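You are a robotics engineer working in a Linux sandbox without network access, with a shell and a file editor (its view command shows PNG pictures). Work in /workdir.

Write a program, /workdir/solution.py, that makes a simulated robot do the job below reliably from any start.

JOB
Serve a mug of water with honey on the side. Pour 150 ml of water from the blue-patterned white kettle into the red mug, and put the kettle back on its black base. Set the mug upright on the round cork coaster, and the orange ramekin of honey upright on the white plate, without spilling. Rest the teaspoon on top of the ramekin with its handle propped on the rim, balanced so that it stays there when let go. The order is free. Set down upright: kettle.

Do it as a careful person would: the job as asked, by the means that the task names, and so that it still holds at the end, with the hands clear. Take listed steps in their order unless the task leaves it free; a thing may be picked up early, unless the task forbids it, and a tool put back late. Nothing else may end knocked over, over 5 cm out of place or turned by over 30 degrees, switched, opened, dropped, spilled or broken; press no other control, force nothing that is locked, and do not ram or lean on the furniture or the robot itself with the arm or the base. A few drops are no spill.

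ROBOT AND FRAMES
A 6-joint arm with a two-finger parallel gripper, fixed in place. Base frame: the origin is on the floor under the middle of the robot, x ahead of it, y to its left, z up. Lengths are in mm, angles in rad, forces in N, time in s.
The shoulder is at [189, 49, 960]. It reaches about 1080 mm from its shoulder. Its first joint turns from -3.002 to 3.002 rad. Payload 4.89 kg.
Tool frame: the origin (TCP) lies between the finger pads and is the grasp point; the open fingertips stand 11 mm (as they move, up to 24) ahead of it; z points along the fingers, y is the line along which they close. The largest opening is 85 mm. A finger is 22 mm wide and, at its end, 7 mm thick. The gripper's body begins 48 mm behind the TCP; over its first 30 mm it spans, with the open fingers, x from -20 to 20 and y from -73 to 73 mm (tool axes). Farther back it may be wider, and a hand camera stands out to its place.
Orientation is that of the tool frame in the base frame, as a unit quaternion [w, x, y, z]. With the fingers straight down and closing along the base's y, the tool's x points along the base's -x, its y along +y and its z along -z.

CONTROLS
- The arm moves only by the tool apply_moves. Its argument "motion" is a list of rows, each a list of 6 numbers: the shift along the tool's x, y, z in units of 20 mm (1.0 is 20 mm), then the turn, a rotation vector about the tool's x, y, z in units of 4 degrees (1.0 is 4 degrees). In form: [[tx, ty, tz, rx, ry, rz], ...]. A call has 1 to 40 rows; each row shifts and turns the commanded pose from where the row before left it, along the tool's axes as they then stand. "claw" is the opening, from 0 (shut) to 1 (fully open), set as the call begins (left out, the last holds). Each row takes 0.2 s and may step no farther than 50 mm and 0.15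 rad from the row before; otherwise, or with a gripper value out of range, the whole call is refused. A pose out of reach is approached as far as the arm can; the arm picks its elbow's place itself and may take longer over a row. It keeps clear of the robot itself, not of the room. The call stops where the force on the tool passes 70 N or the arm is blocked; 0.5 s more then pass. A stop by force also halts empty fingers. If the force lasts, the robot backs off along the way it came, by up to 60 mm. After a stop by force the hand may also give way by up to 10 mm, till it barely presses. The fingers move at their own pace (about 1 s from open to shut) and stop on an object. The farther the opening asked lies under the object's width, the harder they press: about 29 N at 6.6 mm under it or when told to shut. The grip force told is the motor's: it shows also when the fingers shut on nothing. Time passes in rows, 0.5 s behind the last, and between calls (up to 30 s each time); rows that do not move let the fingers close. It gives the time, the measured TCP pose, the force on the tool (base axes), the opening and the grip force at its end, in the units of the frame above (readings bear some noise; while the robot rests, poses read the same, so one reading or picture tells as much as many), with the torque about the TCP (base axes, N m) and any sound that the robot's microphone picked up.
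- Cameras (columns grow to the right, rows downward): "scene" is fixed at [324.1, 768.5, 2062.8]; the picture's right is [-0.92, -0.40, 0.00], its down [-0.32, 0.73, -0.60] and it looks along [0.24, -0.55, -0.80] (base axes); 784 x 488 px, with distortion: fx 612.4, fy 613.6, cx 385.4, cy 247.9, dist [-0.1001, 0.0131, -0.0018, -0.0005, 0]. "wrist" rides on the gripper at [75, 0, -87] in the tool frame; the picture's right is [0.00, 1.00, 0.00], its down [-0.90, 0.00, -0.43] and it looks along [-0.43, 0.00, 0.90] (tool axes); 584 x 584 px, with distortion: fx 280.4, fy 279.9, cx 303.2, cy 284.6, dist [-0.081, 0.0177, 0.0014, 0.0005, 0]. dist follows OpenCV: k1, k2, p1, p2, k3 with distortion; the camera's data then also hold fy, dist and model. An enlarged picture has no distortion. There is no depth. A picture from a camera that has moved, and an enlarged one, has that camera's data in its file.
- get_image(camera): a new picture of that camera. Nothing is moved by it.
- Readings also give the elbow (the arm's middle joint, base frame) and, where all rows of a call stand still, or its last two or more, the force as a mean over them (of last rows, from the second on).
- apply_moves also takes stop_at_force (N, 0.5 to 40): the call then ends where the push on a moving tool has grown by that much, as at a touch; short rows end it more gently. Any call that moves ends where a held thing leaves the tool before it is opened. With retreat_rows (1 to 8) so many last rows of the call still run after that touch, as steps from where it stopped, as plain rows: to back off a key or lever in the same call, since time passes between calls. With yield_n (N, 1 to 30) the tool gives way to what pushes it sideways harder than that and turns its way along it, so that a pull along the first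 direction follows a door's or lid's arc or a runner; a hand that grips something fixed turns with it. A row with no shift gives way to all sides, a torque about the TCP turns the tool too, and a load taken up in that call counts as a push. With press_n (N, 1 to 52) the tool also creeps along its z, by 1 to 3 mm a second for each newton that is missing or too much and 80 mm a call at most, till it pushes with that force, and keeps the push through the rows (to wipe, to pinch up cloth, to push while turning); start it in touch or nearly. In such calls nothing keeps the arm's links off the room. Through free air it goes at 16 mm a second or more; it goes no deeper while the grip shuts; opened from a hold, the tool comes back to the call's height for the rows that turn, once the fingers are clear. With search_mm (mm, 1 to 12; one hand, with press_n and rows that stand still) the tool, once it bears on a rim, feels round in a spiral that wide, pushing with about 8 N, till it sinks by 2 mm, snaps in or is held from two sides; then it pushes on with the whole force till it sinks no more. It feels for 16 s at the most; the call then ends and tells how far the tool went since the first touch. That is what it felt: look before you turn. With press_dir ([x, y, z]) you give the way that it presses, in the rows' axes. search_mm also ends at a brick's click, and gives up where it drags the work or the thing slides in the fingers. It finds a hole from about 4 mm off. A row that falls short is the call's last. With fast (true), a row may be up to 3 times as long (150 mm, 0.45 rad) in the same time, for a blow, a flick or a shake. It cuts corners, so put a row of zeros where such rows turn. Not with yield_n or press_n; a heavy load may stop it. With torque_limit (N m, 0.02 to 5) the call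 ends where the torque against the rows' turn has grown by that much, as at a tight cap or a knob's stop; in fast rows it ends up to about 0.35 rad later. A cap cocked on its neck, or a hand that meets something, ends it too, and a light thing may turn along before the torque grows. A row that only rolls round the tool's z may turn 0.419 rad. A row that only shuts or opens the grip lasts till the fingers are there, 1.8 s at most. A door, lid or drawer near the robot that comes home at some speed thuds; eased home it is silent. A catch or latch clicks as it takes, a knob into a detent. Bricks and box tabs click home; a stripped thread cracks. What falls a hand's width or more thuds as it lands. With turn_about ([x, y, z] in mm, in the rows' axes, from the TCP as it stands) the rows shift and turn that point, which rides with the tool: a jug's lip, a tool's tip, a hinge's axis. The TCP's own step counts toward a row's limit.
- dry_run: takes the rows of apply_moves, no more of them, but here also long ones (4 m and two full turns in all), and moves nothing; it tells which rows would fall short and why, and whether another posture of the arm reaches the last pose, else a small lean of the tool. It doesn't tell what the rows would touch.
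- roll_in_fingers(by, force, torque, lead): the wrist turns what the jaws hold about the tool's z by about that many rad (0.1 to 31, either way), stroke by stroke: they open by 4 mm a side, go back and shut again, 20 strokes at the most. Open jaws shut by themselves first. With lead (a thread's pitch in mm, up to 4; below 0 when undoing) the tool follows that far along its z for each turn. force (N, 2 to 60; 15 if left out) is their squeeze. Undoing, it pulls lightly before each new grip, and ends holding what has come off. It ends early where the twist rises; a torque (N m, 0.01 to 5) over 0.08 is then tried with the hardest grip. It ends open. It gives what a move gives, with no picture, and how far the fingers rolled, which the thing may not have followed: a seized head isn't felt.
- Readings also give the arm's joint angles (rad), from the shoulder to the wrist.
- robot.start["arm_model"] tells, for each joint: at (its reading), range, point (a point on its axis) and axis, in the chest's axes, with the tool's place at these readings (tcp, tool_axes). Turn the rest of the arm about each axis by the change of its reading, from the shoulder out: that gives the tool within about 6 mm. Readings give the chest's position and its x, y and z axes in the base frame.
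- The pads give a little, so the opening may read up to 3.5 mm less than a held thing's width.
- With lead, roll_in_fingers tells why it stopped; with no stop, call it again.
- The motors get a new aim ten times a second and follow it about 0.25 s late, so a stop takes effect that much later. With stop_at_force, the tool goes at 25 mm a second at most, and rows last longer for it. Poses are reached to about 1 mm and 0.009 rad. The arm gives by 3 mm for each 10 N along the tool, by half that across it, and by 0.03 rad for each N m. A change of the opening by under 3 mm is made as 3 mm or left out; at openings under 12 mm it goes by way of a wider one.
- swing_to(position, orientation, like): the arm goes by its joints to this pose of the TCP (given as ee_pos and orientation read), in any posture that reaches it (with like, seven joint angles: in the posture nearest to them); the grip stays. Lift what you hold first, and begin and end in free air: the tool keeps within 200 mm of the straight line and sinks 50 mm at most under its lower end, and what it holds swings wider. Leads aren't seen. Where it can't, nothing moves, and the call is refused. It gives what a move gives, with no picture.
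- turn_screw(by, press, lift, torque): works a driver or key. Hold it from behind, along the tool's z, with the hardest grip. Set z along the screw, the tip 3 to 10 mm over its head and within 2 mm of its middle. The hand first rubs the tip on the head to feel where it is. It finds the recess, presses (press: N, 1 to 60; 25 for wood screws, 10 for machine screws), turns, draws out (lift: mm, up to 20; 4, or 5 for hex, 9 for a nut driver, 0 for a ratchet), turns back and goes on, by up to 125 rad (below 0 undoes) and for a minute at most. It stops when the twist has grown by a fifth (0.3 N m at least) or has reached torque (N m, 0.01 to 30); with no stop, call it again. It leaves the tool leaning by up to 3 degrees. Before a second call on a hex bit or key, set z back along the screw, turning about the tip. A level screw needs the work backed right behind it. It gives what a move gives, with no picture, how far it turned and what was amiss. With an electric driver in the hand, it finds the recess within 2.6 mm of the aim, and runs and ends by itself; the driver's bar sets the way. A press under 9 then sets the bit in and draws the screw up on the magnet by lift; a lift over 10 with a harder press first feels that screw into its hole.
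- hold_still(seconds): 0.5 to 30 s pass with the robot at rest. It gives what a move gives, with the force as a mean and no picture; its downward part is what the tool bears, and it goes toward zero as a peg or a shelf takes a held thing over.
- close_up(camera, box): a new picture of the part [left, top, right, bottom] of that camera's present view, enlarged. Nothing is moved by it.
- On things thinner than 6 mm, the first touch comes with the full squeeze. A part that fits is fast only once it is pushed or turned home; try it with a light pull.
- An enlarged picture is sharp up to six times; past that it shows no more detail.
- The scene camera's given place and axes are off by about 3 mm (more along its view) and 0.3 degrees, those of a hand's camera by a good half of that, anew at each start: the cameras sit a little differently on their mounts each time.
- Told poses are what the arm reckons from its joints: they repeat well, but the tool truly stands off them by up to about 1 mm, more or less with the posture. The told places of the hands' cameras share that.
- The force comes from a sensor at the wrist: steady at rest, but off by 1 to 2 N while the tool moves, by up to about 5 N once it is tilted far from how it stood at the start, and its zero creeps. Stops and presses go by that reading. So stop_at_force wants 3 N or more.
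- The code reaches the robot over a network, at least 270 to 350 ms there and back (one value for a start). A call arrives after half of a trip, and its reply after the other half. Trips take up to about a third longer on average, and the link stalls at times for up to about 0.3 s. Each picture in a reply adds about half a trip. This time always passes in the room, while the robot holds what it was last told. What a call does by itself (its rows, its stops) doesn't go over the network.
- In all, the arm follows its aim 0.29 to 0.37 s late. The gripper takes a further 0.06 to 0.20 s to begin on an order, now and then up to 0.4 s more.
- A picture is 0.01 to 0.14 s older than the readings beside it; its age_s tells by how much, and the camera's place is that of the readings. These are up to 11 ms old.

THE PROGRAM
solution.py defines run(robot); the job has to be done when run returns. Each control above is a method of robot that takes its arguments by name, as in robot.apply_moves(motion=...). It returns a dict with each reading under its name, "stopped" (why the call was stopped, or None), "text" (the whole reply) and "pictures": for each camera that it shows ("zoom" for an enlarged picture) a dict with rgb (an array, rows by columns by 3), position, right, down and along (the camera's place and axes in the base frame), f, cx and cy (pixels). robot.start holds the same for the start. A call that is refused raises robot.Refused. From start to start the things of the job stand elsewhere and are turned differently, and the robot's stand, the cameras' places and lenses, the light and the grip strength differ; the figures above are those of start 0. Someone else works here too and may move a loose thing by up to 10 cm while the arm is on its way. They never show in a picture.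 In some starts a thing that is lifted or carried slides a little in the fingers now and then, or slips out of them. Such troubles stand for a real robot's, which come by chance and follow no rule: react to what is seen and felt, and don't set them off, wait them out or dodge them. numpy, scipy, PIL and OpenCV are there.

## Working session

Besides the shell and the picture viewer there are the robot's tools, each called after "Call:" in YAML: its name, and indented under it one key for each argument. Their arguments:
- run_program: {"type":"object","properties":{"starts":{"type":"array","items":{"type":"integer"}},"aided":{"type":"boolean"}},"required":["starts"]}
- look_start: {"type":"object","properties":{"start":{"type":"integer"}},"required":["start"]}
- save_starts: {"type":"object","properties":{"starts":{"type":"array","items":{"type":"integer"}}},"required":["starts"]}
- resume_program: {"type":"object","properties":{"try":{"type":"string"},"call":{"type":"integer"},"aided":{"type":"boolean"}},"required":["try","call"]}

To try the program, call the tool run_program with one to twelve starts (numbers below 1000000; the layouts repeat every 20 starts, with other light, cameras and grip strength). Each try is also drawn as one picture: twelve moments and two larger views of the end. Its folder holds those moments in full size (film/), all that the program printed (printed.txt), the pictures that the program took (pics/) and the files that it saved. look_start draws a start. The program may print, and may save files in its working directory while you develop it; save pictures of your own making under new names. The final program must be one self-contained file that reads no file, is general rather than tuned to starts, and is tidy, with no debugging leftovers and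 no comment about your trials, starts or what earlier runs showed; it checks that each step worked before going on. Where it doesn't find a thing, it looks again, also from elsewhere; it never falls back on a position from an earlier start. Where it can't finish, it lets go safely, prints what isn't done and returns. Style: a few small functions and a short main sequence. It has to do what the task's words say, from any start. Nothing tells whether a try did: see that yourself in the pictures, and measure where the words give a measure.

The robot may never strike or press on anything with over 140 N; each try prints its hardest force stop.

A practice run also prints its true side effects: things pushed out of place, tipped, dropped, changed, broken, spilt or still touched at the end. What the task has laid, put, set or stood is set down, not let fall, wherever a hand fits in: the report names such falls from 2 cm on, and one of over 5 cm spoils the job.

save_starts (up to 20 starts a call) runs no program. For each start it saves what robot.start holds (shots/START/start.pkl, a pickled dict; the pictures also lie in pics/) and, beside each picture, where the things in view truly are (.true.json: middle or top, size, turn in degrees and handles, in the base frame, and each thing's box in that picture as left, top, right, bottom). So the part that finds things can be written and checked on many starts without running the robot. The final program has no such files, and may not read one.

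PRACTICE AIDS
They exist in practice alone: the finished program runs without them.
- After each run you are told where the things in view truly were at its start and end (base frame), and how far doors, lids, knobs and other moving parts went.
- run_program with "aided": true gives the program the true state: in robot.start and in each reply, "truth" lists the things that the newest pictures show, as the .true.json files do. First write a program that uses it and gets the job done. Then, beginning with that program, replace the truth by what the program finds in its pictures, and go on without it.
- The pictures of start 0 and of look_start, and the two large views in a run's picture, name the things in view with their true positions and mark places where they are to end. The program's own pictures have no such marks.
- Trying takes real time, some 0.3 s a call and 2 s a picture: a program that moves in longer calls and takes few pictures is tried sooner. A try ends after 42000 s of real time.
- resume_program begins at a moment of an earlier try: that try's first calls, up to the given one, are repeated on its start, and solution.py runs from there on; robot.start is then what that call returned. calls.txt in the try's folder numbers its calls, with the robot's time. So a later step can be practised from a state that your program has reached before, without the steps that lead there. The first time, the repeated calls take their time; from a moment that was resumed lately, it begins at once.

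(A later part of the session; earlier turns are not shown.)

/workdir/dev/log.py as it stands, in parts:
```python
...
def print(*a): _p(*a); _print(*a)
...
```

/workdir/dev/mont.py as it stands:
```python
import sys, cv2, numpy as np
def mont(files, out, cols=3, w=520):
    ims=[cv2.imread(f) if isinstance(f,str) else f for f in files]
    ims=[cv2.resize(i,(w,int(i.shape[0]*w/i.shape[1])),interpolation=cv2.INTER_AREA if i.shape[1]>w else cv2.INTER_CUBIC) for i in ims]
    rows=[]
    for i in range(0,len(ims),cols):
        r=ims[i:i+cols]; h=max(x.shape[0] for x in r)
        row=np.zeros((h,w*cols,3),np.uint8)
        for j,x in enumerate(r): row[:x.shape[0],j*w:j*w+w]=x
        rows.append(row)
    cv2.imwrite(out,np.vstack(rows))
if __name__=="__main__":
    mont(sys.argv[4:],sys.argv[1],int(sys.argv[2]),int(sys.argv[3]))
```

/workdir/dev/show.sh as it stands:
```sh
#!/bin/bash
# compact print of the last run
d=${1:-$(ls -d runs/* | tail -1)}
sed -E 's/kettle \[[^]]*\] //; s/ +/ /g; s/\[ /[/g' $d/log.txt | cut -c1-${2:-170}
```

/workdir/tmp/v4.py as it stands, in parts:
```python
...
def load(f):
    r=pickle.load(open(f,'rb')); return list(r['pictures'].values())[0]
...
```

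```bash
cd /workdir; for r in runs/017*; do echo "${r:14}: $(grep -E 'WATER|CAL|== pour|run [-0-9]' $r/log.txt | sed -E 's/^ *[0-9]+ +[0-9.]+ //; s/ \[[^]]*\]$//; s/ of .*//; s/ view.*//' | tr '\n' ';')"; grep -h "== pour" $r/log.txt; done; dev/show.sh runs/017_start12 | sed -n '/== take_kettle/,$p' | sed -E 's/ err c.*//' | head -60 | cut -c1-200
```

```text
0: WATER 0.0;== pour;CAL before 1555.2;run 40.1;run 16.2;run 51.1;run 14.3;run 5.9;run 27.7;CAL after 1417.5;WATER 154.4;
 60 116.5 == pour [143.0, 1509.6]
12: WATER 0.0;== pour;CAL before 1400.5;run 75.9;run 47.7;run 34.7;CAL after 1259.0;WATER 125.4;WATER 127.5;
 75 147.1 == pour [143.0, 1454.5]
14: WATER 0.0;== pour;CAL before 1667.2;run 12.0;run -1.9;run 13.8;run -5.8;run 63.9;run 32.3;run 41.5;CAL after 1529.8;WATER 149.2;
 60 124.3 == pour [143.0, 1566.7]
16: WATER 0.0;== pour;CAL before 1429.9;run 33.2;run 80.0;run 19.2;run 8.2;CAL after 1300.8;WATER 150.3;
 70 128.4 == pour [143.0, 1583.0]
18: WATER 0.0;== pour;CAL before 1091.4;run 60.3;run 45.2;run 22.1;run 0.0;run 19.5;CAL after 944.3;WATER 162.7;
 60 118.8 == pour [143.0, 1499.4]
19: WATER 0.0;== pour;CAL before 1619.6;run 4.0;run -20.1;run 11.7;run 64.8;run -2.0;run 44.6;run 32.1;CAL after 1432.6;WATER 182.4;
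 67 128.0 == pour [143.0, 1635.1]
2: WATER 0.0;== pour;CAL before 1463.2;run -16.1;run 55.9;run 28.2;run 39.0;run 6.1;run 44.2;CAL after 1314.1;WATER 144.1;
 46  95.4 == pour [143.0, 1580.0]
3: WATER 0.0;== pour;CAL before 1567.4;run 18.5;run 6.0;run 87.4;run 23.4;run 26.1;CAL after 1376.7;WATER 157.5;
 60 115.7 == pour [143.0, 1599.4]
5: WATER 0.0;== pour;CAL before 1222.6;run 4.1;run 10.2;run 0.0;run 43.3;run 40.0;run 31.4;run 30.6;CAL after 1061.3;WATER 151.3;
 60 111.8 == pour [143.0, 1573.9]
7: WATER 0.0;== pour;CAL before 1786.0;run 91.8;run 36.8;run 8.7;run 9.5;CAL after 1596.3;WATER 196.9;
 60 119.3 == pour [143.0, 1398.4]
 59 109.1 == take_kettle []
 62 113.3 tilt 0.5 pitch 0.5 beta 36.7 tcp [-451.5 319.6 195.5] phi -90.3 psi 53.3 lean 29.5 gap 30.1 agree 0.98
 62 113.3 spot_kettle (array([1110. , -36.5, 931. ]), np.float64(36.7))
 66 128.5 load -35.7 roll 55.11 
 67 128.5 tilt 0.1 pitch 0.1 beta 37.2 tcp [-135.5 95.1 116.4] phi 55.0 psi 9.6 lean -0.0 gap 54.1 agree 0.95
 69 133.5 apply_moves None [1006.7, -109.0, 1047.0] F [-3.7, -3.4, -0.2] gap 54.1 0.1 []
 70 136.7 apply_moves None [1007.4, -108.0, 1045.9] F [-5.1, -3.8, -2.6] gap 36.5 21.7 []
 72 142.1 load 1418.8 roll 54.80 
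 73 142.1 tilt 4.5 pitch 3.8 beta 39.8 tcp [-122.4 1.9 113.7] phi 51.3 psi 7.6 lean -3.0 gap 39.0 agree 0.82
 75 147.1 tilt 20.6 pitch 20.6 beta 59.8 tcp [-122.5 2.3 113.8] phi 50.7 psi 0.3 lean -5.7 gap 39.7 agree 0.63
 75 147.1 == pour [143.0, 1454.5]
 75 147.1 == peek ['mug', 20.0, 225.0]
 77 155.7 tilt 20.9 pitch 20.9 beta 133.8 tcp [-122.6 2.5 113. ] phi 50.1 psi -1.1 lean -6.8 gap 40.0 agree 0.70
 78 155.7 spot mug 130 score 0.88 [772.8 299.7 915. ] err [-1.2 -0.9 0. ] dyaw -7.6 tilt 0
 80 164.7 load 1453.5 roll 70.04 moved
 81 166.9 load 1398.4 roll 69.88 moved
 82 169.1 load 1394.3 roll 69.79 moved
 83 171.2 load 1373.9 roll 70.51 moved
 84 173.4 load 1400.5 roll 70.36 moved
 85 175.6 load 1382.1 roll 69.86 moved
 85 175.6 CAL before 1400.5 [1453.5 1398.4 1394.3 1373.9 1400.5 1382.1]
 86 175.6 tilt 22.5 pitch 22.5 beta 104.5 tcp [-122.5 0.7 109.2] phi 47.2 psi -2.3 lean -6.7 gap 39.7 agree 0.79
 88 179.3 tilt 40.8 pitch 40.8 beta 99.8 tcp [-122.9 -1.6 103.6] phi 46.4 psi 2.5 lean -5.3 gap 35.5 agree 0.86
 90 182.3 tilt 49.0 pitch 49.0 beta 98.3 tcp [-122.8 -1.8 101.8] phi 47.7 psi 3.3 lean -5.9 gap 32.6 agree 0.87
 92 185.2 tilt 52.8 pitch 52.8 beta 97.2 tcp [-123.5 -1.8 100.2] phi 53.4 psi 5.3 lean -5.8 gap 27.2 agree 0.96
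 94 188.1 tilt 57.4 pitch 57.4 beta 96.2 tcp [-123.7 -1. 97.5] phi 57.9 psi 3.5 lean -8.1 gap 22.4 agree 0.94
 96 191.1 tilt 61.6 pitch 61.6 beta 95.0 tcp [-124.1 -1.4 96.4] phi 63.1 psi 3.6 lean -9.3 gap 17.9 agree 0.87
 98 194.1 tilt 62.3 pitch 62.3 beta 95.3 tcp [-124.4 -1. 98.2] phi 72.0 psi 4.5 lean -8.5 gap 15.7 agree 0.90
100 197.2 tilt 70.7 pitch 70.7 beta 96.9 tcp [-124.8 -3.9 99.2] phi 72.1 psi 2.1 lean -7.9 gap 15.4 agree 0.90
101 200.8 load 1336.2 roll 145.73 moved
102 200.8 tilt 73.2 pitch 73.2 beta 96.5 tcp [-124.7 -4.9 99.5] phi 72.8 psi 2.0 lean -8.3 gap 15.4 agree 0.90
103 203.9 load 1299.5 roll 145.73 
104 205.9 load 1294.4 roll 145.73 
105 207.9 load 1285.2 roll 145.73 
106 209.9 load 1281.1 roll 145.73 
106 209.9 run 75.9 of 143.0
107 212.0 load 1355.6 roll 147.94 moved
108 212.0 tilt 76.6 pitch 76.6 beta 95.5 tcp [-124.3 -5.8 98.6] phi 71.5 psi 3.3 lean -9.0 gap 15.4 agree 0.90
109 215.1 load 1338.2 roll 147.94 
110 217.1 load 1327.0 roll 147.94 
111 219.1 load 1319.9 roll 147.94 
112 221.0 load 1317.8 roll 147.94 
112 221.0 run 47.7 of 67.1
113 223.2 load 1334.2 roll 148.95 moved
114 223.2 tilt 77.5 pitch 77.5 beta 95.5 tcp [-124. -6.2 98.9] phi 71.6 psi 3.5 lean -8.9 gap 15.4 agree 0.91
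115 226.2 load 1316.8 roll 148.95 
115 226.2 run 34.7 of 19.4
115 226.2 == return_kettle []
115 226.2 == right_kettle []
117 228.7 tilt 53.9 pitch 53.8 beta 95.3 tcp [-123.6 -6.4 98.9] phi 71.5 psi 3.6 lean -9.3 gap 15.7 agree 0.91
119 232.2 tilt 44.1 pitch 44.1 beta 92.9 tcp [-123.5 -7.3 98. ] phi 56.1 psi 3.2 lean -13.8 gap 23.0 agree 0.84
121 235.8 kettle None 484 truth [821.0, 155.0, 1125.0]
121 235.8 Trouble: the kettle is not in the hand
121 235.8 == return_kettle []
121 235.8 == right_kettle []
123 239.3 kettle None 518 truth [831.0, 32.0, 1062.0]
123 239.3 Trouble: the kettle is not in the hand
123 239.3 == return_kettle []
123 239.3 == right_kettle []
125 244.3 load 1318.9 roll 70.36 moved
```

```bash
cd /workdir && dev/show.sh runs/017_start12 | sed -n '/^125 /,$p' | sed -E 's/ err c.*//' | head -34 | cut -c1-220; ls runs/017_start12/pics | grep png | sed -n '38,56p' | tr '\n' ' '
```

```text
125 244.3 load 1318.9 roll 70.36 moved
126 246.4 load 1240.3 roll 70.28 moved
127 248.6 load 1204.6 roll 70.13 moved
128 250.8 load 1235.2 roll 69.95 moved
129 253.0 load 1275.0 roll 70.38 moved
130 255.1 load 1280.1 roll 70.01 moved
130 255.1 CAL after 1259.0 [1318.9 1240.3 1204.6 1235.2 1275. 1280.1]
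131 255.1 kettle None 489 truth [863.0, 9.0, 1132.0]
131 255.1 Trouble: the kettle is not in the hand
131 255.1 == return_kettle []
131 255.1 == right_kettle []
133 257.7 kettle None 464 truth [863.0, 19.0, 1111.0]
133 257.7 Trouble: the kettle is not in the hand
133 257.7 == set_down []
134 266.9 apply_moves STOP stopped in row 39: the force on the tool changed by as much as was asked; the commanded pose now lies on the row's line, as far along as the to
136 271.4 == bring_mug []
138 278.7 spot coaster 140 score 0.90 [555. 60.9 915. ] err [-2. -1.1 0. ] tilt 0
138 278.7 Trouble: there is no clear way
140 291.0 == bring_mug []
142 293.5 spot coaster 140 score 0.72 [558.2 61.5 915. ] err [1.2 -0.5 0. ] tilt 0
144 296.9 spot mug 140 score 1.00 [775.1 298.8 915. ] err [1.2 -1.7 0. ] dyaw -5.3 tilt 0
144 296.9 == measure []
147 298.7 spot mug 8 score 1.00 [775.2 299.5 915. ] err [1.2 -1. 0. ] dyaw -4.7 tilt 0
147 298.7 WATER 125.4 view 57.6
147 298.7 == take_kettle []
150 303.0 kettle None 509 truth [806.0, -36.0, 1016.0]
150 303.0 spot_kettle None
153 307.6 kettle None 494 truth [806.0, -36.0, 1016.0]
153 307.6 spot_kettle None
156 312.9 kettle None 491 truth [806.0, -36.0, 1016.0]
156 312.9 spot_kettle None
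159 317.4 kettle None 513 truth [806.0, -36.0, 1016.0]
159 317.4 spot_kettle None
162 323.9 kettle None 514 truth [806.0, -36.0, 1016.0]
134_wrist.png 141_wrist.png 145_wrist.png 147_wrist.png 149_wrist.png 151_wrist.png 161_wrist.png 163_wrist.png 169_wrist.png 174_wrist.png 176_wrist.png 178_wrist.png 179_zoom.png 182_wrist.png 183_zoom.png 185_wrist.png 186_zoom.png 188_wrist.png 189_zoom.png 
```

```bash
cd /workdir && for s in 18 7 2 3; do echo "--- $s"; dev/show.sh runs/017_start$s | sed -n '/== take_kettle/,/== measure/p' | grep -E "phi|==|Trouble|None" | sed -E 's/ err c.*//; s/tilt ([0-9.]+) pitch/\1 p/; s/beta [0-9.]+ //; s/ agree/ a/' | cut -c1-110 | tail -n +3; done
```

```text
--- 18
 52 101.2 0.2 p -0.2 tcp [-129.4 94.4 116.2] phi 55.0 psi 5.2 lean -0.3 gap 54.3 a 0.95
 54 106.2 apply_moves None [969.9, -140.3, 1046.8] F [-2.8, 0.0, 3.5] gap 54.3 0.1 []
 55 108.6 apply_moves None [969.2, -140.4, 1045.1] F [-5.6, -1.2, 3.9] gap 34.8 34.8 []
 58 114.8 2.8 p -2.2 tcp [-122.5 2.8 113.4] phi 57.2 psi 2.0 lean -1.6 gap 34.8 a 0.91
 60 118.8 20.7 p 20.7 tcp [-123. 3.2 112.1] phi 56.2 psi -1.1 lean -3.3 gap 34.8 a 0.91
 60 118.8 == pour [143.0, 1499.4]
 60 118.8 == peek ['mug', 20.0, 225.0]
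 62 127.4 20.1 p 20.1 tcp [-122.2 3.5 111.9] phi 56.4 psi -1.8 lean -3.7 gap 34.8 a 0.95
 71 147.9 19.8 p 19.7 tcp [-122.5 3.4 111.5] phi 56.4 psi -2.3 lean -3.4 gap 34.8 a 0.95
 73 151.9 36.1 p 36.1 tcp [-122.6 2.2 111.3] phi 58.1 psi 0.4 lean -2.4 gap 33.3 a 0.90
 75 154.8 38.1 p 38.1 tcp [-123.5 3.3 110.3] phi 65.2 psi 1.5 lean -1.8 gap 27.6 a 0.97
 77 158.4 43.3 p 43.3 tcp [-124.2 3.7 107.4] phi 69.3 psi 1.5 lean -3.3 gap 23.7 a 0.98
 79 161.5 49.9 p 49.8 tcp [-123.9 4.1 108.1] phi 71.4 psi 1.2 lean -2.1 gap 23.1 a 0.97
 81 164.5 58.5 p 58.5 tcp [-124.4 3.9 106.6] phi 71.7 psi 1.4 lean -2.6 gap 22.4 a 0.98
 83 167.6 60.7 p 60.7 tcp [-126.1 3.4 105. ] phi 78.9 psi 2.0 lean -1.9 gap 20.3 a 0.98
 85 170.6 64.7 p 64.7 tcp [-126.2 3.6 104.7] phi 84.0 psi 1.8 lean -1.2 gap 19.2 a 0.98
 87 173.2 70.9 p 70.9 tcp [-125.9 3.8 104.5] phi 82.8 psi 1.3 lean -3.1 gap 19.2 a 0.98
 89 176.7 72.5 p 72.5 tcp [-126.2 3.4 105. ] phi 83.7 psi 1.7 lean -1.9 gap 18.7 a 0.99
 97 192.1 75.4 p 75.4 tcp [-126.2 3.4 104.3] phi 83.2 psi 1.4 lean -2.8 gap 18.7 a 0.98
102 201.6 75.6 p 75.6 tcp [-126.3 3.4 104.9] phi 84.3 psi 1.7 lean -1.3 gap 18.7 a 0.98
106 208.9 76.9 p 76.9 tcp [-126.4 3.7 104.9] phi 83.9 psi 1.2 lean -2.3 gap 18.7 a 0.98
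109 214.3 77.5 p 77.5 tcp [-126.3 3.4 105.2] phi 84.1 psi 1.7 lean -1.7 gap 18.7 a 0.99
110 217.6 == return_kettle []
110 217.6 == right_kettle []
112 220.1 54.4 p 54.4 tcp [-126.4 3.9 104.9] phi 83.2 psi 1.1 lean -2.5 gap 19.2 a 0.98
114 224.0 41.6 p 41.6 tcp [-125.4 3.4 103.1] phi 70.4 psi 1.1 lean -3.5 gap 20.0 a 0.97
116 227.7 21.4 p 21.4 tcp [-123.7 3.8 102.9] phi 65.9 psi -0.7 lean -4.2 gap 22.1 a 0.97
118 231.1 2.5 p 2.5 tcp [-123.2 4.2 102.3] phi 61.1 psi -2.8 lean -4.0 gap 24.4 a 0.98
126 247.6 16.0 p 16.0 tcp [-123.7 4. 101.4] phi 60.5 psi -0.9 lean -3.6 gap 24.7 a 0.97
126 247.6 == right_kettle []
128 250.6 1.0 p 0.4 tcp [-123.3 3.8 100.8] phi 58.5 psi -0.9 lean -4.0 gap 25.2 a 0.97
128 250.6 == peek ['base', 0.0, 215.0]
130 254.8 0.9 p -0.7 tcp [-123.1 3.2 102.9] phi 58.8 psi 0.1 lean -2.8 gap 26.0 a 0.97
133 261.8 4.3 p 4.3 tcp [-124. 3.4 95.5] phi 54.6 psi 1.2 lean -2.8 gap 24.4 a 0.96
135 264.6 2.4 p 2.3 tcp [-123.5 2.8 93.7] phi 52.2 psi 0.3 lean -4.2 gap 24.4 a 0.97
137 267.2 0.5 p 0.5 tcp [-123.1 2.2 93.5] phi 51.9 psi 0.5 lean -4.2 gap 24.4 a 0.97
137 267.2 == set_down []
141 277.7 0.1 p -0.1 tcp [-124.1 72.6 87.6] phi 52.5 psi 1.1 lean -4.5 gap 54.3 a 0.94
143 285.8 == measure []
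--- 7
 52 101.0 0.1 p -0.1 tcp [-137. 96.7 117.5] phi 55.0 psi 10.9 lean -0.0 gap 54.1 a 0.93
 54 106.2 apply_moves None [1006.3, -109.0, 1047.0] F [-1.3, -3.0, -2.2] gap 54.1 0.0 []
 55 108.6 apply_moves None [1006.5, -108.6, 1046.2] F [-2.2, -2.7, -2.7] gap 36.0 21.4 []
 58 115.0 4.5 p 4.1 tcp [-121.3 1.8 113.8] phi 51.4 psi 7.3 lean -2.8 gap 39.3 a 0.78
 60 119.3 21.0 p 21.0 tcp [-120.8 2. 113.3] phi 50.2 psi 0.5 lean -5.9 gap 39.6 a 0.61
 60 119.3 == pour [143.0, 1398.4]
 60 119.3 == peek ['mug', 20.0, 225.0]
 62 128.4 22.3 p 22.2 tcp [-120.6 2.1 110.3] phi 47.8 psi -3.0 lean -6.9 gap 39.9 a 0.66
 71 149.3 20.0 p 20.0 tcp [-120.8 1.8 110.5] phi 47.6 psi -1.9 lean -6.3 gap 39.9 a 0.65
 73 153.0 37.1 p 37.1 tcp [-120.4 1.5 110.9] phi 48.0 psi 1.8 lean -5.1 gap 39.9 a 0.60
 75 156.2 47.1 p 47.0 tcp [-120.5 1.8 109.6] phi 47.7 psi 1.6 lean -5.4 gap 39.9 a 0.58
 77 159.4 50.9 p 50.8 tcp [-120.9 1.2 111.3] phi 53.3 psi 3.4 lean -5.9 gap 36.0 a 0.90
 79 162.3 53.9 p 53.9 tcp [-121.5 1.4 112.4] phi 59.7 psi 3.9 lean -7.5 gap 32.3 a 0.94
 81 165.3 55.3 p 55.3 tcp [-122.8 1.3 113.1] phi 67.5 psi 4.7 lean -8.2 gap 28.4 a 0.96
 83 168.3 61.2 p 61.2 tcp [-123. 1.6 112. ] phi 71.0 psi 4.5 lean -9.5 gap 25.1 a 0.93
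 85 171.5 61.4 p 61.4 tcp [-124. 0.9 111.3] phi 80.8 psi 6.7 lean -10.2 gap 22.1 a 0.91
 87 174.5 60.0 p 60.0 tcp [-123.8 0.9 113.1] phi 92.4 psi 8.3 lean -12.3 gap 19.1 a 0.98
 89 177.9 66.5 p 66.5 tcp [-124.9 0.9 113.8] phi 94.9 psi 7.6 lean -12.4 gap 18.8 a 0.99
 91 180.8 74.2 p 74.2 tcp [-124.9 0.5 114.3] phi 94.7 psi 7.9 lean -12.7 gap 18.8 a 0.98
 93 184.4 76.5 p 76.4 tcp [-125.1 1.6 113.7] phi 95.4 psi 5.8 lean -12.8 gap 18.8 a 0.98
 99 195.9 78.4 p 78.4 tcp [-125.3 1.7 114.1] phi 95.4 psi 5.1 lean -12.4 gap 18.8 a 0.97
103 203.6 79.3 p 79.3 tcp [-125.3 1.4 113.8] phi 95.6 psi 4.0 lean -10.7 gap 18.8 a 0.95
106 210.1 80.4 p 80.3 tcp [-125.2 1.5 114. ] phi 95.9 psi 2.1 lean -10.3 gap 18.8 a 0.96
107 213.6 == return_kettle []
107 213.6 == right_kettle []
109 216.3 57.2 p 57.0 tcp [-125.2 2. 114.4] phi 95.0 psi 1.8 lean -10.3 gap 18.8 a 0.96
111 220.0 49.8 p 49.8 tcp [-124.5 1.6 111.8] phi 76.7 psi 1.5 lean -9.2 gap 22.8 a 0.80
113 223.7 36.7 p 36.6 tcp [-123.3 1.2 110.1] phi 64.9 psi 0.0 lean -10.3 gap 25.7 a 0.92
115 227.2 20.4 p 20.4 tcp [-121.8 0.5 108.4] phi 55.6 psi -1.1 lean -10.4 gap 31.4 a 0.98
117 230.7 2.4 p 2.3 tcp [-121.5 -0.6 107.2] phi 51.6 psi 1.2 lean -9.6 gap 33.7 a 0.89
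125 247.9 17.2 p 17.1 tcp [-121.2 -1.3 106.8] phi 50.6 psi 4.4 lean -8.9 gap 34.0 a 0.88
125 247.9 == right_kettle []
127 251.0 2.5 p 1.4 tcp [-120.5 -0.8 105.6] phi 47.8 psi -0.1 lean -11.2 gap 34.6 a 0.84
127 251.0 == peek ['base', 0.0, 215.0]
129 255.4 1.7 p -0.7 tcp [-120.6 -1.4 105.7] phi 48.2 psi 1.9 lean -10.0 gap 35.3 a 0.88
132 263.3 0.6 p 0.3 tcp [-120.5 -1.9 106.1] phi 47.9 psi 2.3 lean -9.7 gap 36.0 a 0.90
134 266.2 0.6 p 0.3 tcp [-120.8 -2.5 106.2] phi 47.7 psi 2.2 lean -9.7 gap 36.0 a 0.89
134 266.2 == set_down []
138 275.1 0.2 p -0.1 tcp [-124.2 67.7 95. ] phi 48.0 psi 2.1 lean -9.0 gap 54.5 a 0.98
140 284.3 == measure []
--- 2
 38 77.7 0.2 p -0.1 tcp [-126.2 94.6 115.3] phi 54.9 psi 4.9 lean 0.2 gap 54.1 a 0.95
 40 82.8 apply_moves None [969.7, -70.8, 1047.3] F [-3.3, -0.7, 0.4] gap 54.1 0.0 []
 41 86.0 apply_moves None [970.2, -70.2, 1046.3] F [-2.6, -1.7, 0.6] gap 36.0 25.1 []
 44 91.4 2.3 p 2.2 tcp [-121.3 1. 113.6] phi 53.0 psi 3.7 lean -0.9 gap 38.4 a 0.75
 46 95.4 22.7 p 22.7 tcp [-121.3 1.7 111. ] phi 50.1 psi 0.1 lean -3.3 gap 39.3 a 0.66
 46 95.4 == pour [143.0, 1580.0]
 46 95.4 == peek ['mug', 20.0, 225.0]
 48 104.4 21.9 p 21.9 tcp [-120.9 0.3 106.4] phi 48.0 psi -2.2 lean -3.2 gap 38.1 a 0.74
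 57 124.3 20.6 p 20.6 tcp [-120.8 -0.4 106.4] phi 47.8 psi 0.2 lean -2.5 gap 38.1 a 0.64
 59 127.7 37.8 p 37.8 tcp [-120.8 -0.8 106.6] phi 47.8 psi 1.7 lean -2.3 gap 38.1 a 0.65
 61 130.8 45.6 p 45.5 tcp [-121.1 -0.2 103.6] phi 49.5 psi 1.3 lean -3.1 gap 34.3 a 0.90
 63 133.6 50.5 p 50.5 tcp [-121.4 0.1 101.7] phi 53.6 psi 0.9 lean -3.8 gap 29.6 a 0.87
 65 136.6 53.1 p 53.1 tcp [-122.6 -0. 100.2] phi 60.1 psi 2.3 lean -2.9 gap 24.8 a 0.97
 67 139.4 57.0 p 57.0 tcp [-122.8 -0. 99.2] phi 65.4 psi 2.7 lean -3.8 gap 20.4 a 0.94
 69 142.3 61.5 p 61.5 tcp [-123.2 0. 97.6] phi 70.0 psi 2.4 lean -4.3 gap 17.2 a 0.90
 71 144.8 66.6 p 66.6 tcp [-123.4 -0.4 97.3] phi 69.8 psi 2.7 lean -4.2 gap 16.8 a 0.88
 73 148.1 68.7 p 68.7 tcp [-123.2 -0.5 97. ] phi 70.4 psi 2.8 lean -4.1 gap 16.8 a 0.89
 76 153.4 72.0 p 71.9 tcp [-123. -0.7 96.4] phi 69.9 psi 3.4 lean -4.5 gap 16.8 a 0.88
 81 162.7 70.1 p 70.1 tcp [-123.8 -0.5 97.6] phi 74.4 psi 2.4 lean -3.1 gap 16.3 a 0.88
 85 169.9 71.8 p 71.8 tcp [-123.9 -0.6 97.6] phi 74.3 psi 2.1 lean -3.1 gap 16.3 a 0.89
 90 179.1 73.1 p 73.1 tcp [-123.8 -0.3 97.8] phi 74.3 psi 2.5 lean -3.1 gap 16.3 a 0.90
 93 184.3 73.8 p 73.8 tcp [-123.6 0.1 97.8] phi 74.3 psi 1.6 lean -3.5 gap 16.3 a 0.89
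 94 187.4 == return_kettle []
 94 187.4 == right_kettle []
 96 190.0 52.7 p 52.6 tcp [-124. 0.2 97.1] phi 71.2 psi 1.7 lean -4.0 gap 16.3 a 0.89
 98 193.5 39.4 p 39.4 tcp [-122.9 0.5 96.4] phi 59.1 psi 0.9 lean -4.5 gap 21.6 a 0.92
100 197.1 23.1 p 23.1 tcp [-122.7 1. 94.1] phi 50.4 psi -2.0 lean -4.8 gap 26.0 a 0.95
102 200.7 2.8 p 2.7 tcp [-121.5 1.3 93.5] phi 45.9 psi -1.9 lean -4.4 gap 28.4 a 0.86
110 218.2 22.1 p 22.1 tcp [-121.4 0.1 93.5] phi 45.9 psi 1.5 lean -4.0 gap 28.7 a 0.85
110 218.2 == right_kettle []
112 221.7 0.5 p -0.4 tcp [-121.4 -0.8 93.2] phi 45.1 psi 1.0 lean -4.0 gap 29.2 a 0.86
112 221.7 == peek ['base', 0.0, 215.0]
114 225.3 0.5 p 0.5 tcp [-121.1 -0.7 94. ] phi 44.4 psi 3.1 lean -3.5 gap 29.6 a 0.85
117 232.1 0.9 p 0.9 tcp [-121. -1. 91.9] phi 43.1 psi -1.5 lean -4.8 gap 29.9 a 0.84
119 235.0 0.9 p 0.7 tcp [-120.4 -0.4 91.8] phi 42.2 psi -1.0 lean -5.2 gap 30.4 a 0.84
119 235.0 == set_down []
123 244.1 0.2 p 0.0 tcp [-121.4 69.5 86.5] phi 43.0 psi 0.3 lean -4.6 gap 53.6 a 0.94
125 253.0 == measure []
--- 3
 52 98.3 0.2 p -0.2 tcp [-132.3 96.6 116.2] phi 55.1 psi 5.3 lean -0.1 gap 54.0 a 0.95
 54 103.2 apply_moves None [937.4, -36.4, 1046.6] F [-1.9, -0.7, -1.2] gap 54.0 0.0 []
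 55 105.3 apply_moves None [936.1, -37.3, 1045.1] F [-4.9, -3.3, -0.8] gap 36.0 18.7 []
 58 111.6 4.9 p 4.8 tcp [-122.3 1.6 111.2] phi 50.4 psi 3.1 lean -1.1 gap 39.6 a 0.73
 60 115.7 20.5 p 20.5 tcp [-122.5 1.6 110.6] phi 49.8 psi 0.7 lean -2.0 gap 40.0 a 0.60
 60 115.7 == pour [143.0, 1599.4]
 60 115.7 == peek ['mug', 20.0, 225.0]
 62 124.1 21.6 p 21.6 tcp [-122.3 1.8 109.2] phi 48.6 psi -0.1 lean -3.0 gap 40.4 a 0.78
 71 143.7 20.6 p 20.6 tcp [-122.7 1.7 109.3] phi 48.2 psi -0.6 lean -2.9 gap 40.4 a 0.63
 73 147.3 38.3 p 38.3 tcp [-122.1 1.7 108.7] phi 48.1 psi 0.8 lean -2.5 gap 40.4 a 0.65
 75 150.3 46.5 p 46.5 tcp [-122.3 1.2 108.8] phi 49.0 psi 1.8 lean -1.7 gap 40.4 a 0.66
 77 153.2 50.9 p 50.9 tcp [-122.5 1.9 110.2] phi 53.9 psi 1.1 lean -3.3 gap 36.4 a 0.71
 79 156.9 54.8 p 54.8 tcp [-123.3 2.5 111.2] phi 59.1 psi 0.4 lean -4.3 gap 33.1 a 0.90
 81 160.4 56.7 p 56.7 tcp [-123.8 2.3 113.4] phi 66.5 psi 0.9 lean -4.4 gap 30.0 a 0.97
 83 163.9 58.1 p 58.1 tcp [-125.3 2.1 115.2] phi 73.9 psi 1.9 lean -4.4 gap 27.2 a 0.92
 85 167.1 57.6 p 57.6 tcp [-125.9 2. 117.6] phi 82.6 psi 3.5 lean -4.0 gap 24.4 a 0.93
 87 170.4 54.2 p 54.2 tcp [-126.4 2.6 120.3] phi 94.9 psi 2.4 lean -4.3 gap 20.0 a 0.91
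 89 173.9 53.0 p 53.0 tcp [-125.8 3.1 121.7] phi 105.0 psi 2.1 lean -4.3 gap 15.6 a 0.96
 91 176.9 61.2 p 61.2 tcp [-125.9 3.2 122.2] phi 105.3 psi 2.0 lean -5.0 gap 15.6 a 0.97
 93 179.4 66.6 p 66.6 tcp [-125.9 3.8 121.5] phi 104.8 psi 0.7 lean -6.8 gap 15.6 a 0.96
 95 182.8 69.1 p 69.1 tcp [-126. 3.7 121.7] phi 105.1 psi 1.5 lean -5.7 gap 15.6 a 0.96
 99 190.0 72.0 p 72.0 tcp [-125.9 4.3 121.6] phi 105.0 psi 0.6 lean -7.2 gap 15.6 a 0.97
102 195.3 74.3 p 74.3 tcp [-126. 3.4 122.4] phi 105.3 psi 2.8 lean -5.0 gap 15.6 a 0.96
110 210.2 75.1 p 75.1 tcp [-125.9 3.5 122. ] phi 105.6 psi 2.2 lean -5.3 gap 15.6 a 0.97
115 219.4 76.5 p 76.5 tcp [-126.1 4. 121.6] phi 105.3 psi 0.6 lean -7.0 gap 15.6 a 0.97
116 222.5 == return_kettle []
116 222.5 == right_kettle []
118 224.9 52.1 p 52.0 tcp [-126. 3.8 121.4] phi 105.7 psi 0.7 lean -5.4 gap 15.6 a 0.96
120 228.2 40.9 p 40.9 tcp [-125.8 3.1 123.1] phi 91.0 psi 0.9 lean -4.4 gap 21.6 a 0.83
122 231.7 28.4 p 28.4 tcp [-124.7 3. 126.1] phi 78.6 psi -1.8 lean -4.7 gap 28.3 a 0.96
124 235.1 8.5 p 8.5 tcp [-124. 3.3 127.1] phi 73.7 psi -2.5 lean -4.5 gap 31.6 a 0.83
126 237.7 1.4 p -1.0 tcp [-124. 3.2 126.9] phi 72.4 psi -1.7 lean -4.7 gap 32.0 a 0.82
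134 253.7 3.3 p -3.2 tcp [-123.7 2.9 127. ] phi 71.9 psi -0.7 lean -4.0 gap 32.0 a 0.83
134 253.7 == right_kettle []
134 253.7 == peek ['base', 0.0, 215.0]
136 257.7 1.1 p 0.5 tcp [-123.7 2.9 126.2] phi 71.3 psi -0.9 lean -3.7 gap 32.4 a 0.85
139 264.5 1.0 p -0.5 tcp [-124.4 3.3 126.1] phi 71.7 psi -2.3 lean -4.4 gap 32.4 a 0.91
141 267.1 0.6 p -0.6 tcp [-124.1 3.3 126.8] phi 71.7 psi -2.6 lean -4.6 gap 32.4 a 0.88
141 267.1 == set_down []
145 276.6 0.1 p -0.1 tcp [-124.9 70.2 120.1] phi 71.4 psi 0.6 lean -4.5 gap 54.0 a 0.98
147 284.9 == measure []
```

```bash
cd /workdir && ls runs/017_start12/pics/*wrist.png | sed -n '33,44p' | tr '\n' ' '; sed -n 112,126p runs/017_start12/calls.txt | tr '\n' ';'; P=runs/017_start12/pics; python3 dev/mont.py tmp/m.png 3 480 $P/134_wrist.png $P/145_wrist.png $P/147_wrist.png $P/149_wrist.png $P/151_wrist.png $P/161_wrist.png; python3 - <<'E'
import pickle
L=pickle.load(open('/workdir/runs/017_start12/log.pkl','rb'))
for i in range(114,124):
    n,kw,r=L['calls'][i]; t=r.get('truth'); t=t['things'] if isinstance(t,dict) else t or []
    print(i+1,n,len(kw.get('motion',[])),r.get('finger_gap'),r.get('finger_force'),r.get('force'),r.get('ft_torque'),str(r.get('stopped'))[:40],[(x['centre'],x['tilt'],x['handles']) for x in t if x['name']=='ceramic kettle' and n=='get_image'])
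E
```

```text
runs/017_start12/pics/127_wrist.png runs/017_start12/pics/134_wrist.png runs/017_start12/pics/141_wrist.png runs/017_start12/pics/145_wrist.png runs/017_start12/pics/147_wrist.png runs/017_start12/pics/149_wrist.png runs/017_start12/pics/151_wrist.png runs/017_start12/pics/161_wrist.png runs/017_start12/pics/163_wrist.png runs/017_start12/pics/169_wrist.png runs/017_start12/pics/174_wrist.png runs/017_start12/pics/176_wrist.png 112 221.0 s apply_moves;113 223.2 s apply_moves;114 223.6 s get_image;115 226.2 s apply_moves;116 228.7 s apply_moves;117 229.0 s get_image;118 232.2 s apply_moves;119 232.5 s get_image;120 235.8 s apply_moves;121 236.2 s get_image;122 239.3 s apply_moves;123 239.7 s get_image;124 242.1 s apply_moves;125 244.3 s apply_moves;126 246.4 s apply_moves;115 apply_moves 5 15.4 21.9 [-2.0, -1.7, -13.0] [0.1, -0.17, 0.21] None []
116 apply_moves 7 15.7 21.6 [-2.5, -1.7, -12.3] [-0.51, -0.25, 0.2] None []
117 get_image 0 None None None None None [([786.0, 176.0, 1152.0], 54, [[794.0, 128.0, 1263.0]])]
118 apply_moves 7 23.0 19.5 [-2.3, -1.9, -12.2] [-0.84, -0.19, 0.22] None []
119 get_image 0 None None None None None [([789.0, 155.0, 1126.0], 45, [[795.0, 90.0, 1228.0]])]
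120 apply_moves 7 27.2 12.5 [-2.2, -2.1, -11.6] [-0.99, 0.15, 0.25] None []
121 get_image 0 None None None None None [([821.0, 155.0, 1125.0], 34, [[802.0, 73.0, 1211.0]])]
122 apply_moves 6 17.9 15.1 [-2.0, -0.4, -12.1] [0.39, 0.03, 0.28] None []
123 get_image 0 None None None None None [([831.0, 32.0, 1062.0], 67, [[815.0, 48.0, 1180.0]])]
124 apply_moves 6 17.3 14.5 [-2.0, -1.8, -12.9] [0.41, 0.08, 0.2] None []
```

View /workdir/tmp/m.png

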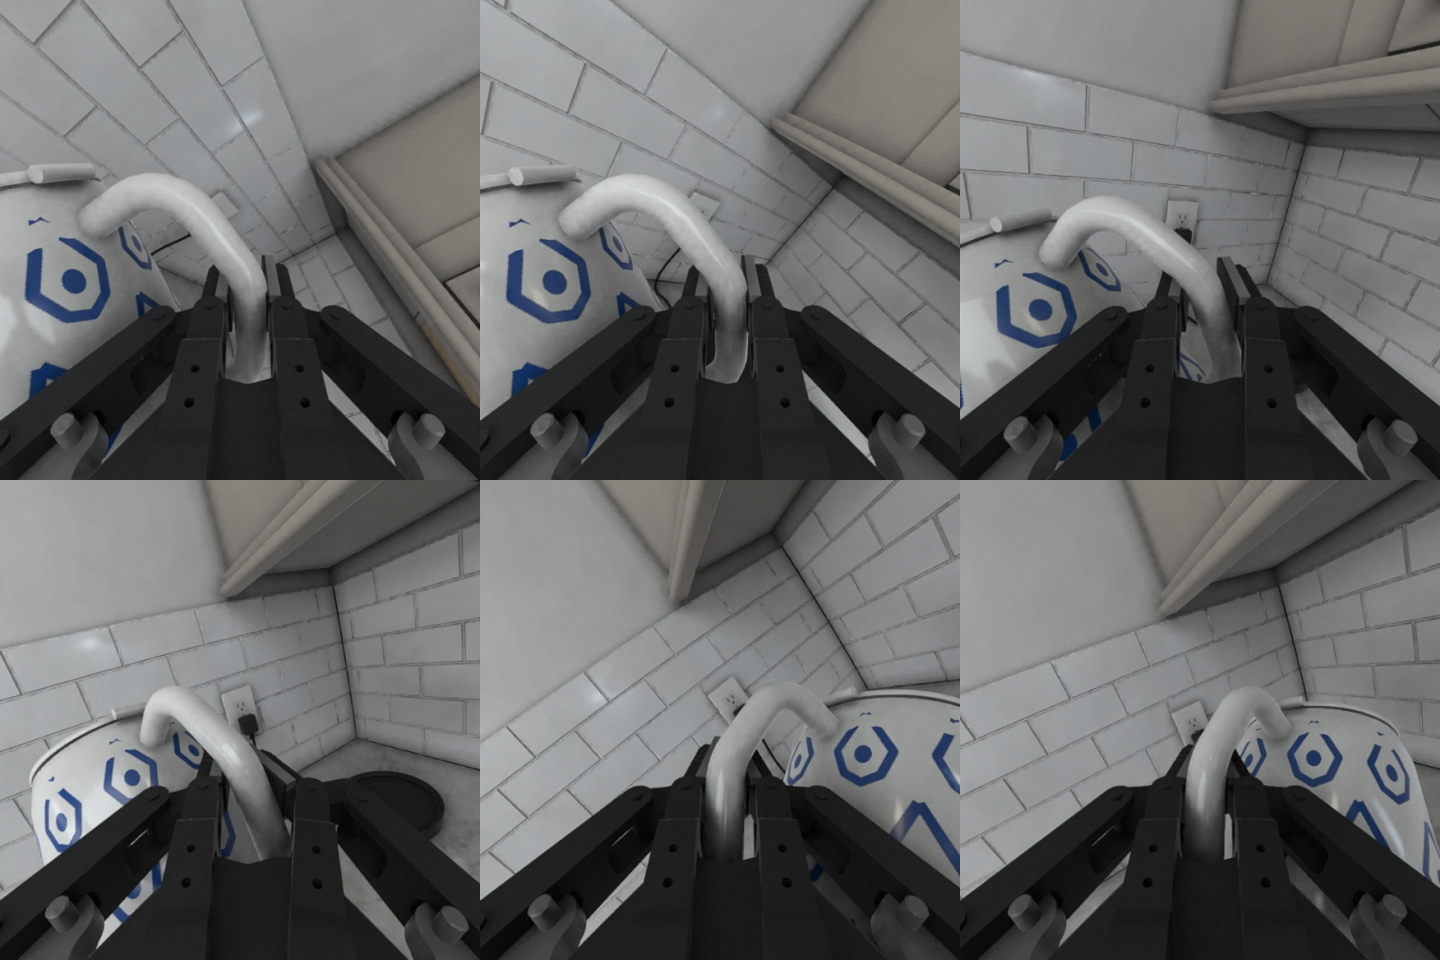

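```bash
cd /workdir && cat > dev/grip.py <<'E'
import re,sys,glob
for r in sorted(glob.glob(f'/workdir/runs/{sys.argv[1]}*')):
    t=open(r+'/log.txt').read()
    for part in t.split('== take_kettle')[1:]:
        part=part.split('== measure')[0]
        rows=[[float(x) for x in m] for m in re.findall(r'pitch (\S+) beta \S+ tcp \[ *(\S+) +(\S+) +(\S+) *\] phi (\S+) psi (\S+) lean (\S+) gap (\S+) agree (\S+)',part)]
        rows=[x for x in rows if abs(x[1]+125)<20]
        F=re.search(r'gap 3\d\.\d (\S+)',part)
        if len(rows)<3: continue
        a=rows[0]; R=[x for x in rows if x[7]<50]
        print(r.split('start')[1].rjust(4),'askew %.0f F %s'%(a[5],F and F[1]),'| y',*['%.0f'%x[2] for x in R[::3]],'| z',*['%.0f'%x[3] for x in R[::4]],'| lean',*['%.0f'%x[6] for x in R[::3]],'| psi',*['%.0f'%x[5] for x in R[::3]],'| phi',*['%.0f'%x[4] for x in R[::4]],'| a %.2f'%min(x[8] for x in R))
E
python3 dev/grip.py 017; for s in 19 0 16 14; do dev/show.sh runs/017_start$s | grep -E "Trouble|^ *[0-9]+ [0-9.]+ +apply_moves STOP.*left" | head -3 | cut -c1-150; done; dev/show.sh runs/017_start18 | grep -B6 -A12 Trouble | sed -E 's/ err c.*//' | cut -c1-200
```

```text
   0 askew 6 F agree | y 3 5 3 5 4 4 4 4 3 3 | z 114 114 107 105 105 102 100 | lean -1 -4 -2 -3 -3 -4 -3 -3 -4 -5 | psi 3 -4 2 1 2 1 3 -0 0 -1 | phi 55 55 70 84 84 62 52 | a 0.76
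  12 askew 10 F agree | y 2 1 -2 -1 -6 -7 | z 114 104 96 99 | lean -3 -7 -6 -8 -9 -14 | psi 8 -2 5 4 3 3 | phi 51 46 63 72 | a 0.63
  14 askew 11 F agree | y 2 1 2 3 2 2 3 2 1 0 | z 113 111 105 103 103 98 97 97 | lean -2 -6 -5 -7 -8 -8 -9 -10 -10 -10 | psi 6 -0 4 3 4 3 2 -1 0 2 | phi 54 53 72 80 82 51 48 47 | a 0.82
  16 askew 10 F 23.2 | y 2 3 3 3 2 4 3 3 1 0 | z 113 111 109 110 110 108 102 101 | lean -2 -7 -5 -7 -9 -11 -11 -12 -12 -13 | psi 8 -3 3 4 6 4 5 1 6 7 | phi 53 51 70 86 92 72 50 47 | a 0.64
  18 askew 5 F agree | y 3 3 4 3 3 4 3 4 3 | z 113 111 107 105 105 102 96 | lean -2 -3 -3 -2 -2 -2 -4 -4 -3 | psi 2 -2 2 2 2 1 1 -1 1 | phi 57 58 72 84 84 61 55 | a 0.90
  19 askew 9 F 41.4 | y 3 2 3 2 2 3 3 3 3 2 | z 116 111 105 104 104 104 102 101 | lean -2 -6 -6 -7 -9 -9 -9 -9 -11 -9 | psi 8 -1 5 5 5 4 3 2 -2 2 | phi 60 60 75 81 82 65 61 60 | a 0.85
   2 askew 5 F 25.1 | y 1 -0 0 0 -1 -0 0 0 -1 | z 114 107 99 96 98 94 92 | lean -1 -2 -4 -4 -4 -3 -4 -4 -5 | psi 4 0 1 2 3 2 1 2 -2 | phi 53 48 65 70 74 46 43 | a 0.64
   3 askew 5 F agree | y 2 2 2 2 3 4 4 3 3 3 | z 111 109 113 122 122 121 127 127 | lean -1 -3 -3 -4 -4 -6 -5 -4 -5 -4 | psi 3 -1 1 2 2 2 2 1 -2 -2 | phi 50 48 66 105 105 106 72 72 | a 0.60
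   5 askew 9 F agree | y 2 2 3 3 2 2 3 2 2 | z 113 112 107 105 105 99 97 | lean -2 -7 -6 -9 -10 -10 -10 -12 -12 | psi 7 -1 5 6 6 6 4 4 6 | phi 55 55 71 80 82 52 48 | a 0.77
   7 askew 11 F agree | y 2 2 1 2 1 2 2 0 -1 -2 | z 114 111 113 114 114 110 106 | lean -3 -6 -6 -10 -12 -12 -10 -10 -11 -10 | psi 7 -2 3 4 8 5 2 -1 -0 2 | phi 51 48 68 95 96 65 48 | a 0.58
237 393.9 Trouble: the spoon is not to be seen
296 457.9 Trouble: the spoon is not to be seen
354 518.5 Trouble: the spoon is not to be seen
185 347.5 Trouble: the spoon is not in the hand
 31 57.5 Trouble: the mug has moved
180 336.6 spoon 5 0.75 err [0.5 0. 0. ] dyaw 0.0 tilt 0
180 336.6 spot spoon 6 score 0.75 [473.5 -339. 915. ] err [0.5 0. 0. ] dyaw 0.0 tilt 0
181 341.1 apply_moves None [458.3, -333.5, 949.9] F [-0.2, 1.0, 1.2] gap 20.0 0.0 []
182 344.0 apply_moves STOP stopped in row 10: the force on the tool changed by as much as was asked; the commanded pose now lies on the row's line, as far along as the to
184 347.6 apply_moves None [458.3, -333.3, 941.4] F [-0.5, 0.7, 1.2] gap 6.5 37.1 []
185 350.0 apply_moves STOP stopped in row 9: the held thing left the tool; the commanded pose is now the measured one [458.2, -332.9, 999.7] F [-0.3, 0.7, 0.1] gap 0.0 30
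185 350.0 Trouble: the arm fell short: stopped in row 9: the held thing left the tool; the commanded pose is now the measured one
187 354.0 == serve ['spoon', 'ramekin']
189 356.9 spot ramekin 140 score 0.93 [739.5 -345.7 920. ] err [0.5 -0.7 0. ] tilt 0
189 356.9 == pick_up ['spoon']
192 359.9 spoon 70 0.40 err [0.5 -0.6 0. ] dyaw -1.0 tilt 0
193 359.9 spoon 5 0.70 err [-0. -0.1 0. ] dyaw 0.5 tilt 0
193 359.9 spot spoon 140 score 0.70 [469. -339.1 915. ] err [-0. -0.1 0. ] dyaw 0.5 tilt 0
196 363.6 spoon 6 0.51 err [-0. -0.1 0. ] dyaw -1.0 tilt 0
197 363.6 spoon 5 0.77 err [-0. -0.1 0. ] dyaw 0.0 tilt 0
197 363.6 spot spoon 6 score 0.77 [469. -339.1 915. ] err [-0. -0.1 0. ] dyaw 0.0 tilt 0
198 368.1 apply_moves None [454.1, -332.9, 949.5] F [-0.7, 0.5, 0.9] gap 20.0 0.1 []
199 370.7 apply_moves STOP stopped in row 9: the force on the tool changed by as much as was asked; the commanded pose now lies on the row's line, as far along as the too
201 374.1 apply_moves None [454.2, -333.0, 941.4] F [-0.3, 0.6, 0.8] gap 6.5 36.6 []
```

```bash
cd /workdir && dev/show.sh runs/017_start19 | grep -E "spot (plate|ramekin)|==|STOP" | head -40 | sed -E 's/stopped in row ([0-9]+): the force.*as the to[a-z ]*/row \1 /' | cut -c1-150; dev/show.sh runs/017_start19 | grep -E " spoon [0-9]" | head -16 | cut -c1-90; echo; dev/show.sh runs/017_start7 | grep -E " spoon [0-9]" | head -10 | cut -c1-90
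```

```text
 5 11.3 == serve ['ramekin', 'plate']
 7 15.7 spot plate 140 score 0.89 [702.8 -55.5 915. ] err [-3.2 2.5 0. ] tilt 0
 7 15.7 == pick_up ['ramekin']
 9 18.7 spot ramekin 140 score 0.94 [844.3 133.8 915. ] err [-2.7 1.8 0. ] tilt 0
 11 22.1 spot ramekin 6 score 0.88 [843.5 135.2 915. ] err [-3.5 3.2 0. ] tilt 0
 15 30.9 == carry_to ['plate']
 17 34.1 spot plate 10 score 0.09 None truth [667.0, -75.0, 927.0]
 19 36.3 spot plate 130 score 0.53 [665.5 -71. 915. ] err [-1.5 4. 0. ] tilt 0
 21 38.8 spot plate 10 score 0.36 [665.1 -74.9 915. ] err [-1.9 0.1 0. ] tilt 0
 22 41.2 == set_down []
 23 44.0 apply_moves STOP row 9 
 27 50.6 spot plate 12 score 0.69 [666.8 -71.8 915. ] err [-0.2 3.2 0. ] tilt 0
 27 50.6 spot ramekin 25 score 0.99 [669.2 -75.6 920. ] err [-0.8 3.4 0. ] tilt 0
 27 50.6 == bring_mug []
 31 57.3 == pick_up ['mug']
 40 72.9 == set_down []
 41 77.2 apply_moves STOP row 17 
 45 83.2 == measure []
 48 85.0 == take_kettle []
 67 128.0 == pour [143.0, 1635.1]
 67 128.0 == peek ['mug', 20.0, 225.0]
115 224.9 == return_kettle []
115 224.9 == right_kettle []
131 253.9 == right_kettle []
133 257.1 == peek ['base', 0.0, 215.0]
149 280.6 == set_down []
150 285.3 apply_moves STOP row 12 
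155 299.2 == measure []
158 302.6 == serve ['mug', 'coaster']
160 306.5 == pick_up ['mug']
168 321.0 == carry_to ['coaster']
171 327.3 == set_down []
172 330.2 apply_moves STOP row 10 
176 336.0 == serve ['ramekin', 'plate']
178 338.8 spot plate 12 score 0.66 [666.6 -71.8 915. ] err [-0.4 3.2 0. ] tilt 0
178 338.8 spot ramekin 25 score 1.00 [668.9 -75.5 920. ] err [-1.1 3.5 0. ] tilt 0
178 338.8 == serve ['spoon', 'ramekin']
180 340.6 spot ramekin 140 score 0.99 [669.4 -75.6 920. ] err [-0.6 3.4 0. ] tilt 0
180 340.6 == pick_up ['spoon']
237 393.9 == serve ['spoon', 'ramekin']
183 342.8 spoon 70 0.24 err [11.9 -1. 0. ] dyaw 177.0 tilt 0
184 342.8 spoon 5 0.30 err [12.4 -1. 0. ] dyaw 176.5 tilt 0
185 342.8 spoon 70 0.20 err [10.4 5.5 0. ] dyaw 171.0 tilt 0
186 342.8 spoon 5 0.25 err [11.4 4.5 0. ] dyaw 171.0 tilt 0
187 342.8 spoon 70 0.31 err [252.4 -65.5 0. ] dyaw 162.0 tilt 0
188 342.8 spoon 5 0.37 err [252.4 -67.5 0. ] dyaw 163.5 tilt 0
189 342.8 spoon 70 0.22 err [256.9 31. 0. ] dyaw 6.0 tilt 0
190 342.8 spoon 5 0.22 err [256.9 35.5 0. ] dyaw 8.5 tilt 0
190 342.8 spot spoon 140 score 0.22 None truth [464.0, -117.0, 919.0]
193 351.6 spoon 70 0.23 err [37.4 179.5 0. ] dyaw 153.0 tilt 0
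194 351.6 spoon 5 0.25 err [35.9 179.5 0. ] dyaw 151.0 tilt 0
195 351.6 spoon 70 0.27 err [41.9 370.5 0. ] dyaw -117.0 tilt 0
196 351.6 spoon 5 0.50 err [40.4 370. 0. ] dyaw -118.0 tilt 0
197 351.6 spoon 70 0.24 err [166.9 127. 0. ] dyaw 12.0 tilt 0
198 351.6 spoon 5 0.29 err [166.9 126.5 0. ] dyaw 10.5 tilt 0
199 351.6 spoon 70 0.26 err [249.4 352.5 0. ] dyaw -123.0 tilt 0

168 331.2 spoon 70 0.35 err [3.1 -1.1 0. ] dyaw -1.0 tilt 0
169 331.2 spoon 5 0.43 err [2.6 0.9 0. ] dyaw 0.0 tilt 0
170 331.2 spoon 70 0.21 err [33.1 119.4 0. ] dyaw 125.0 tilt 0
171 331.2 spoon 5 0.23 err [32.1 118.4 0. ] dyaw 124.5 tilt 0
172 331.2 spoon 70 0.36 err [267.6 -107.6 0. ] dyaw -139.0 tilt 0
173 331.2 spoon 5 0.42 err [269.1 -107.1 0. ] dyaw -140.0 tilt 0
174 331.2 spoon 70 0.11 err [230.1 168.9 0. ] dyaw -91.0 tilt 0
174 331.2 spot spoon 140 score 0.11 None truth [449.0, -214.0, 919.0]
177 339.2 spoon 70 0.25 err [25.6 155.4 0. ] dyaw -34.0 tilt 0
178 339.2 spoon 5 0.29 err [25.1 153.4 0. ] dyaw -32.5 tilt 0
```

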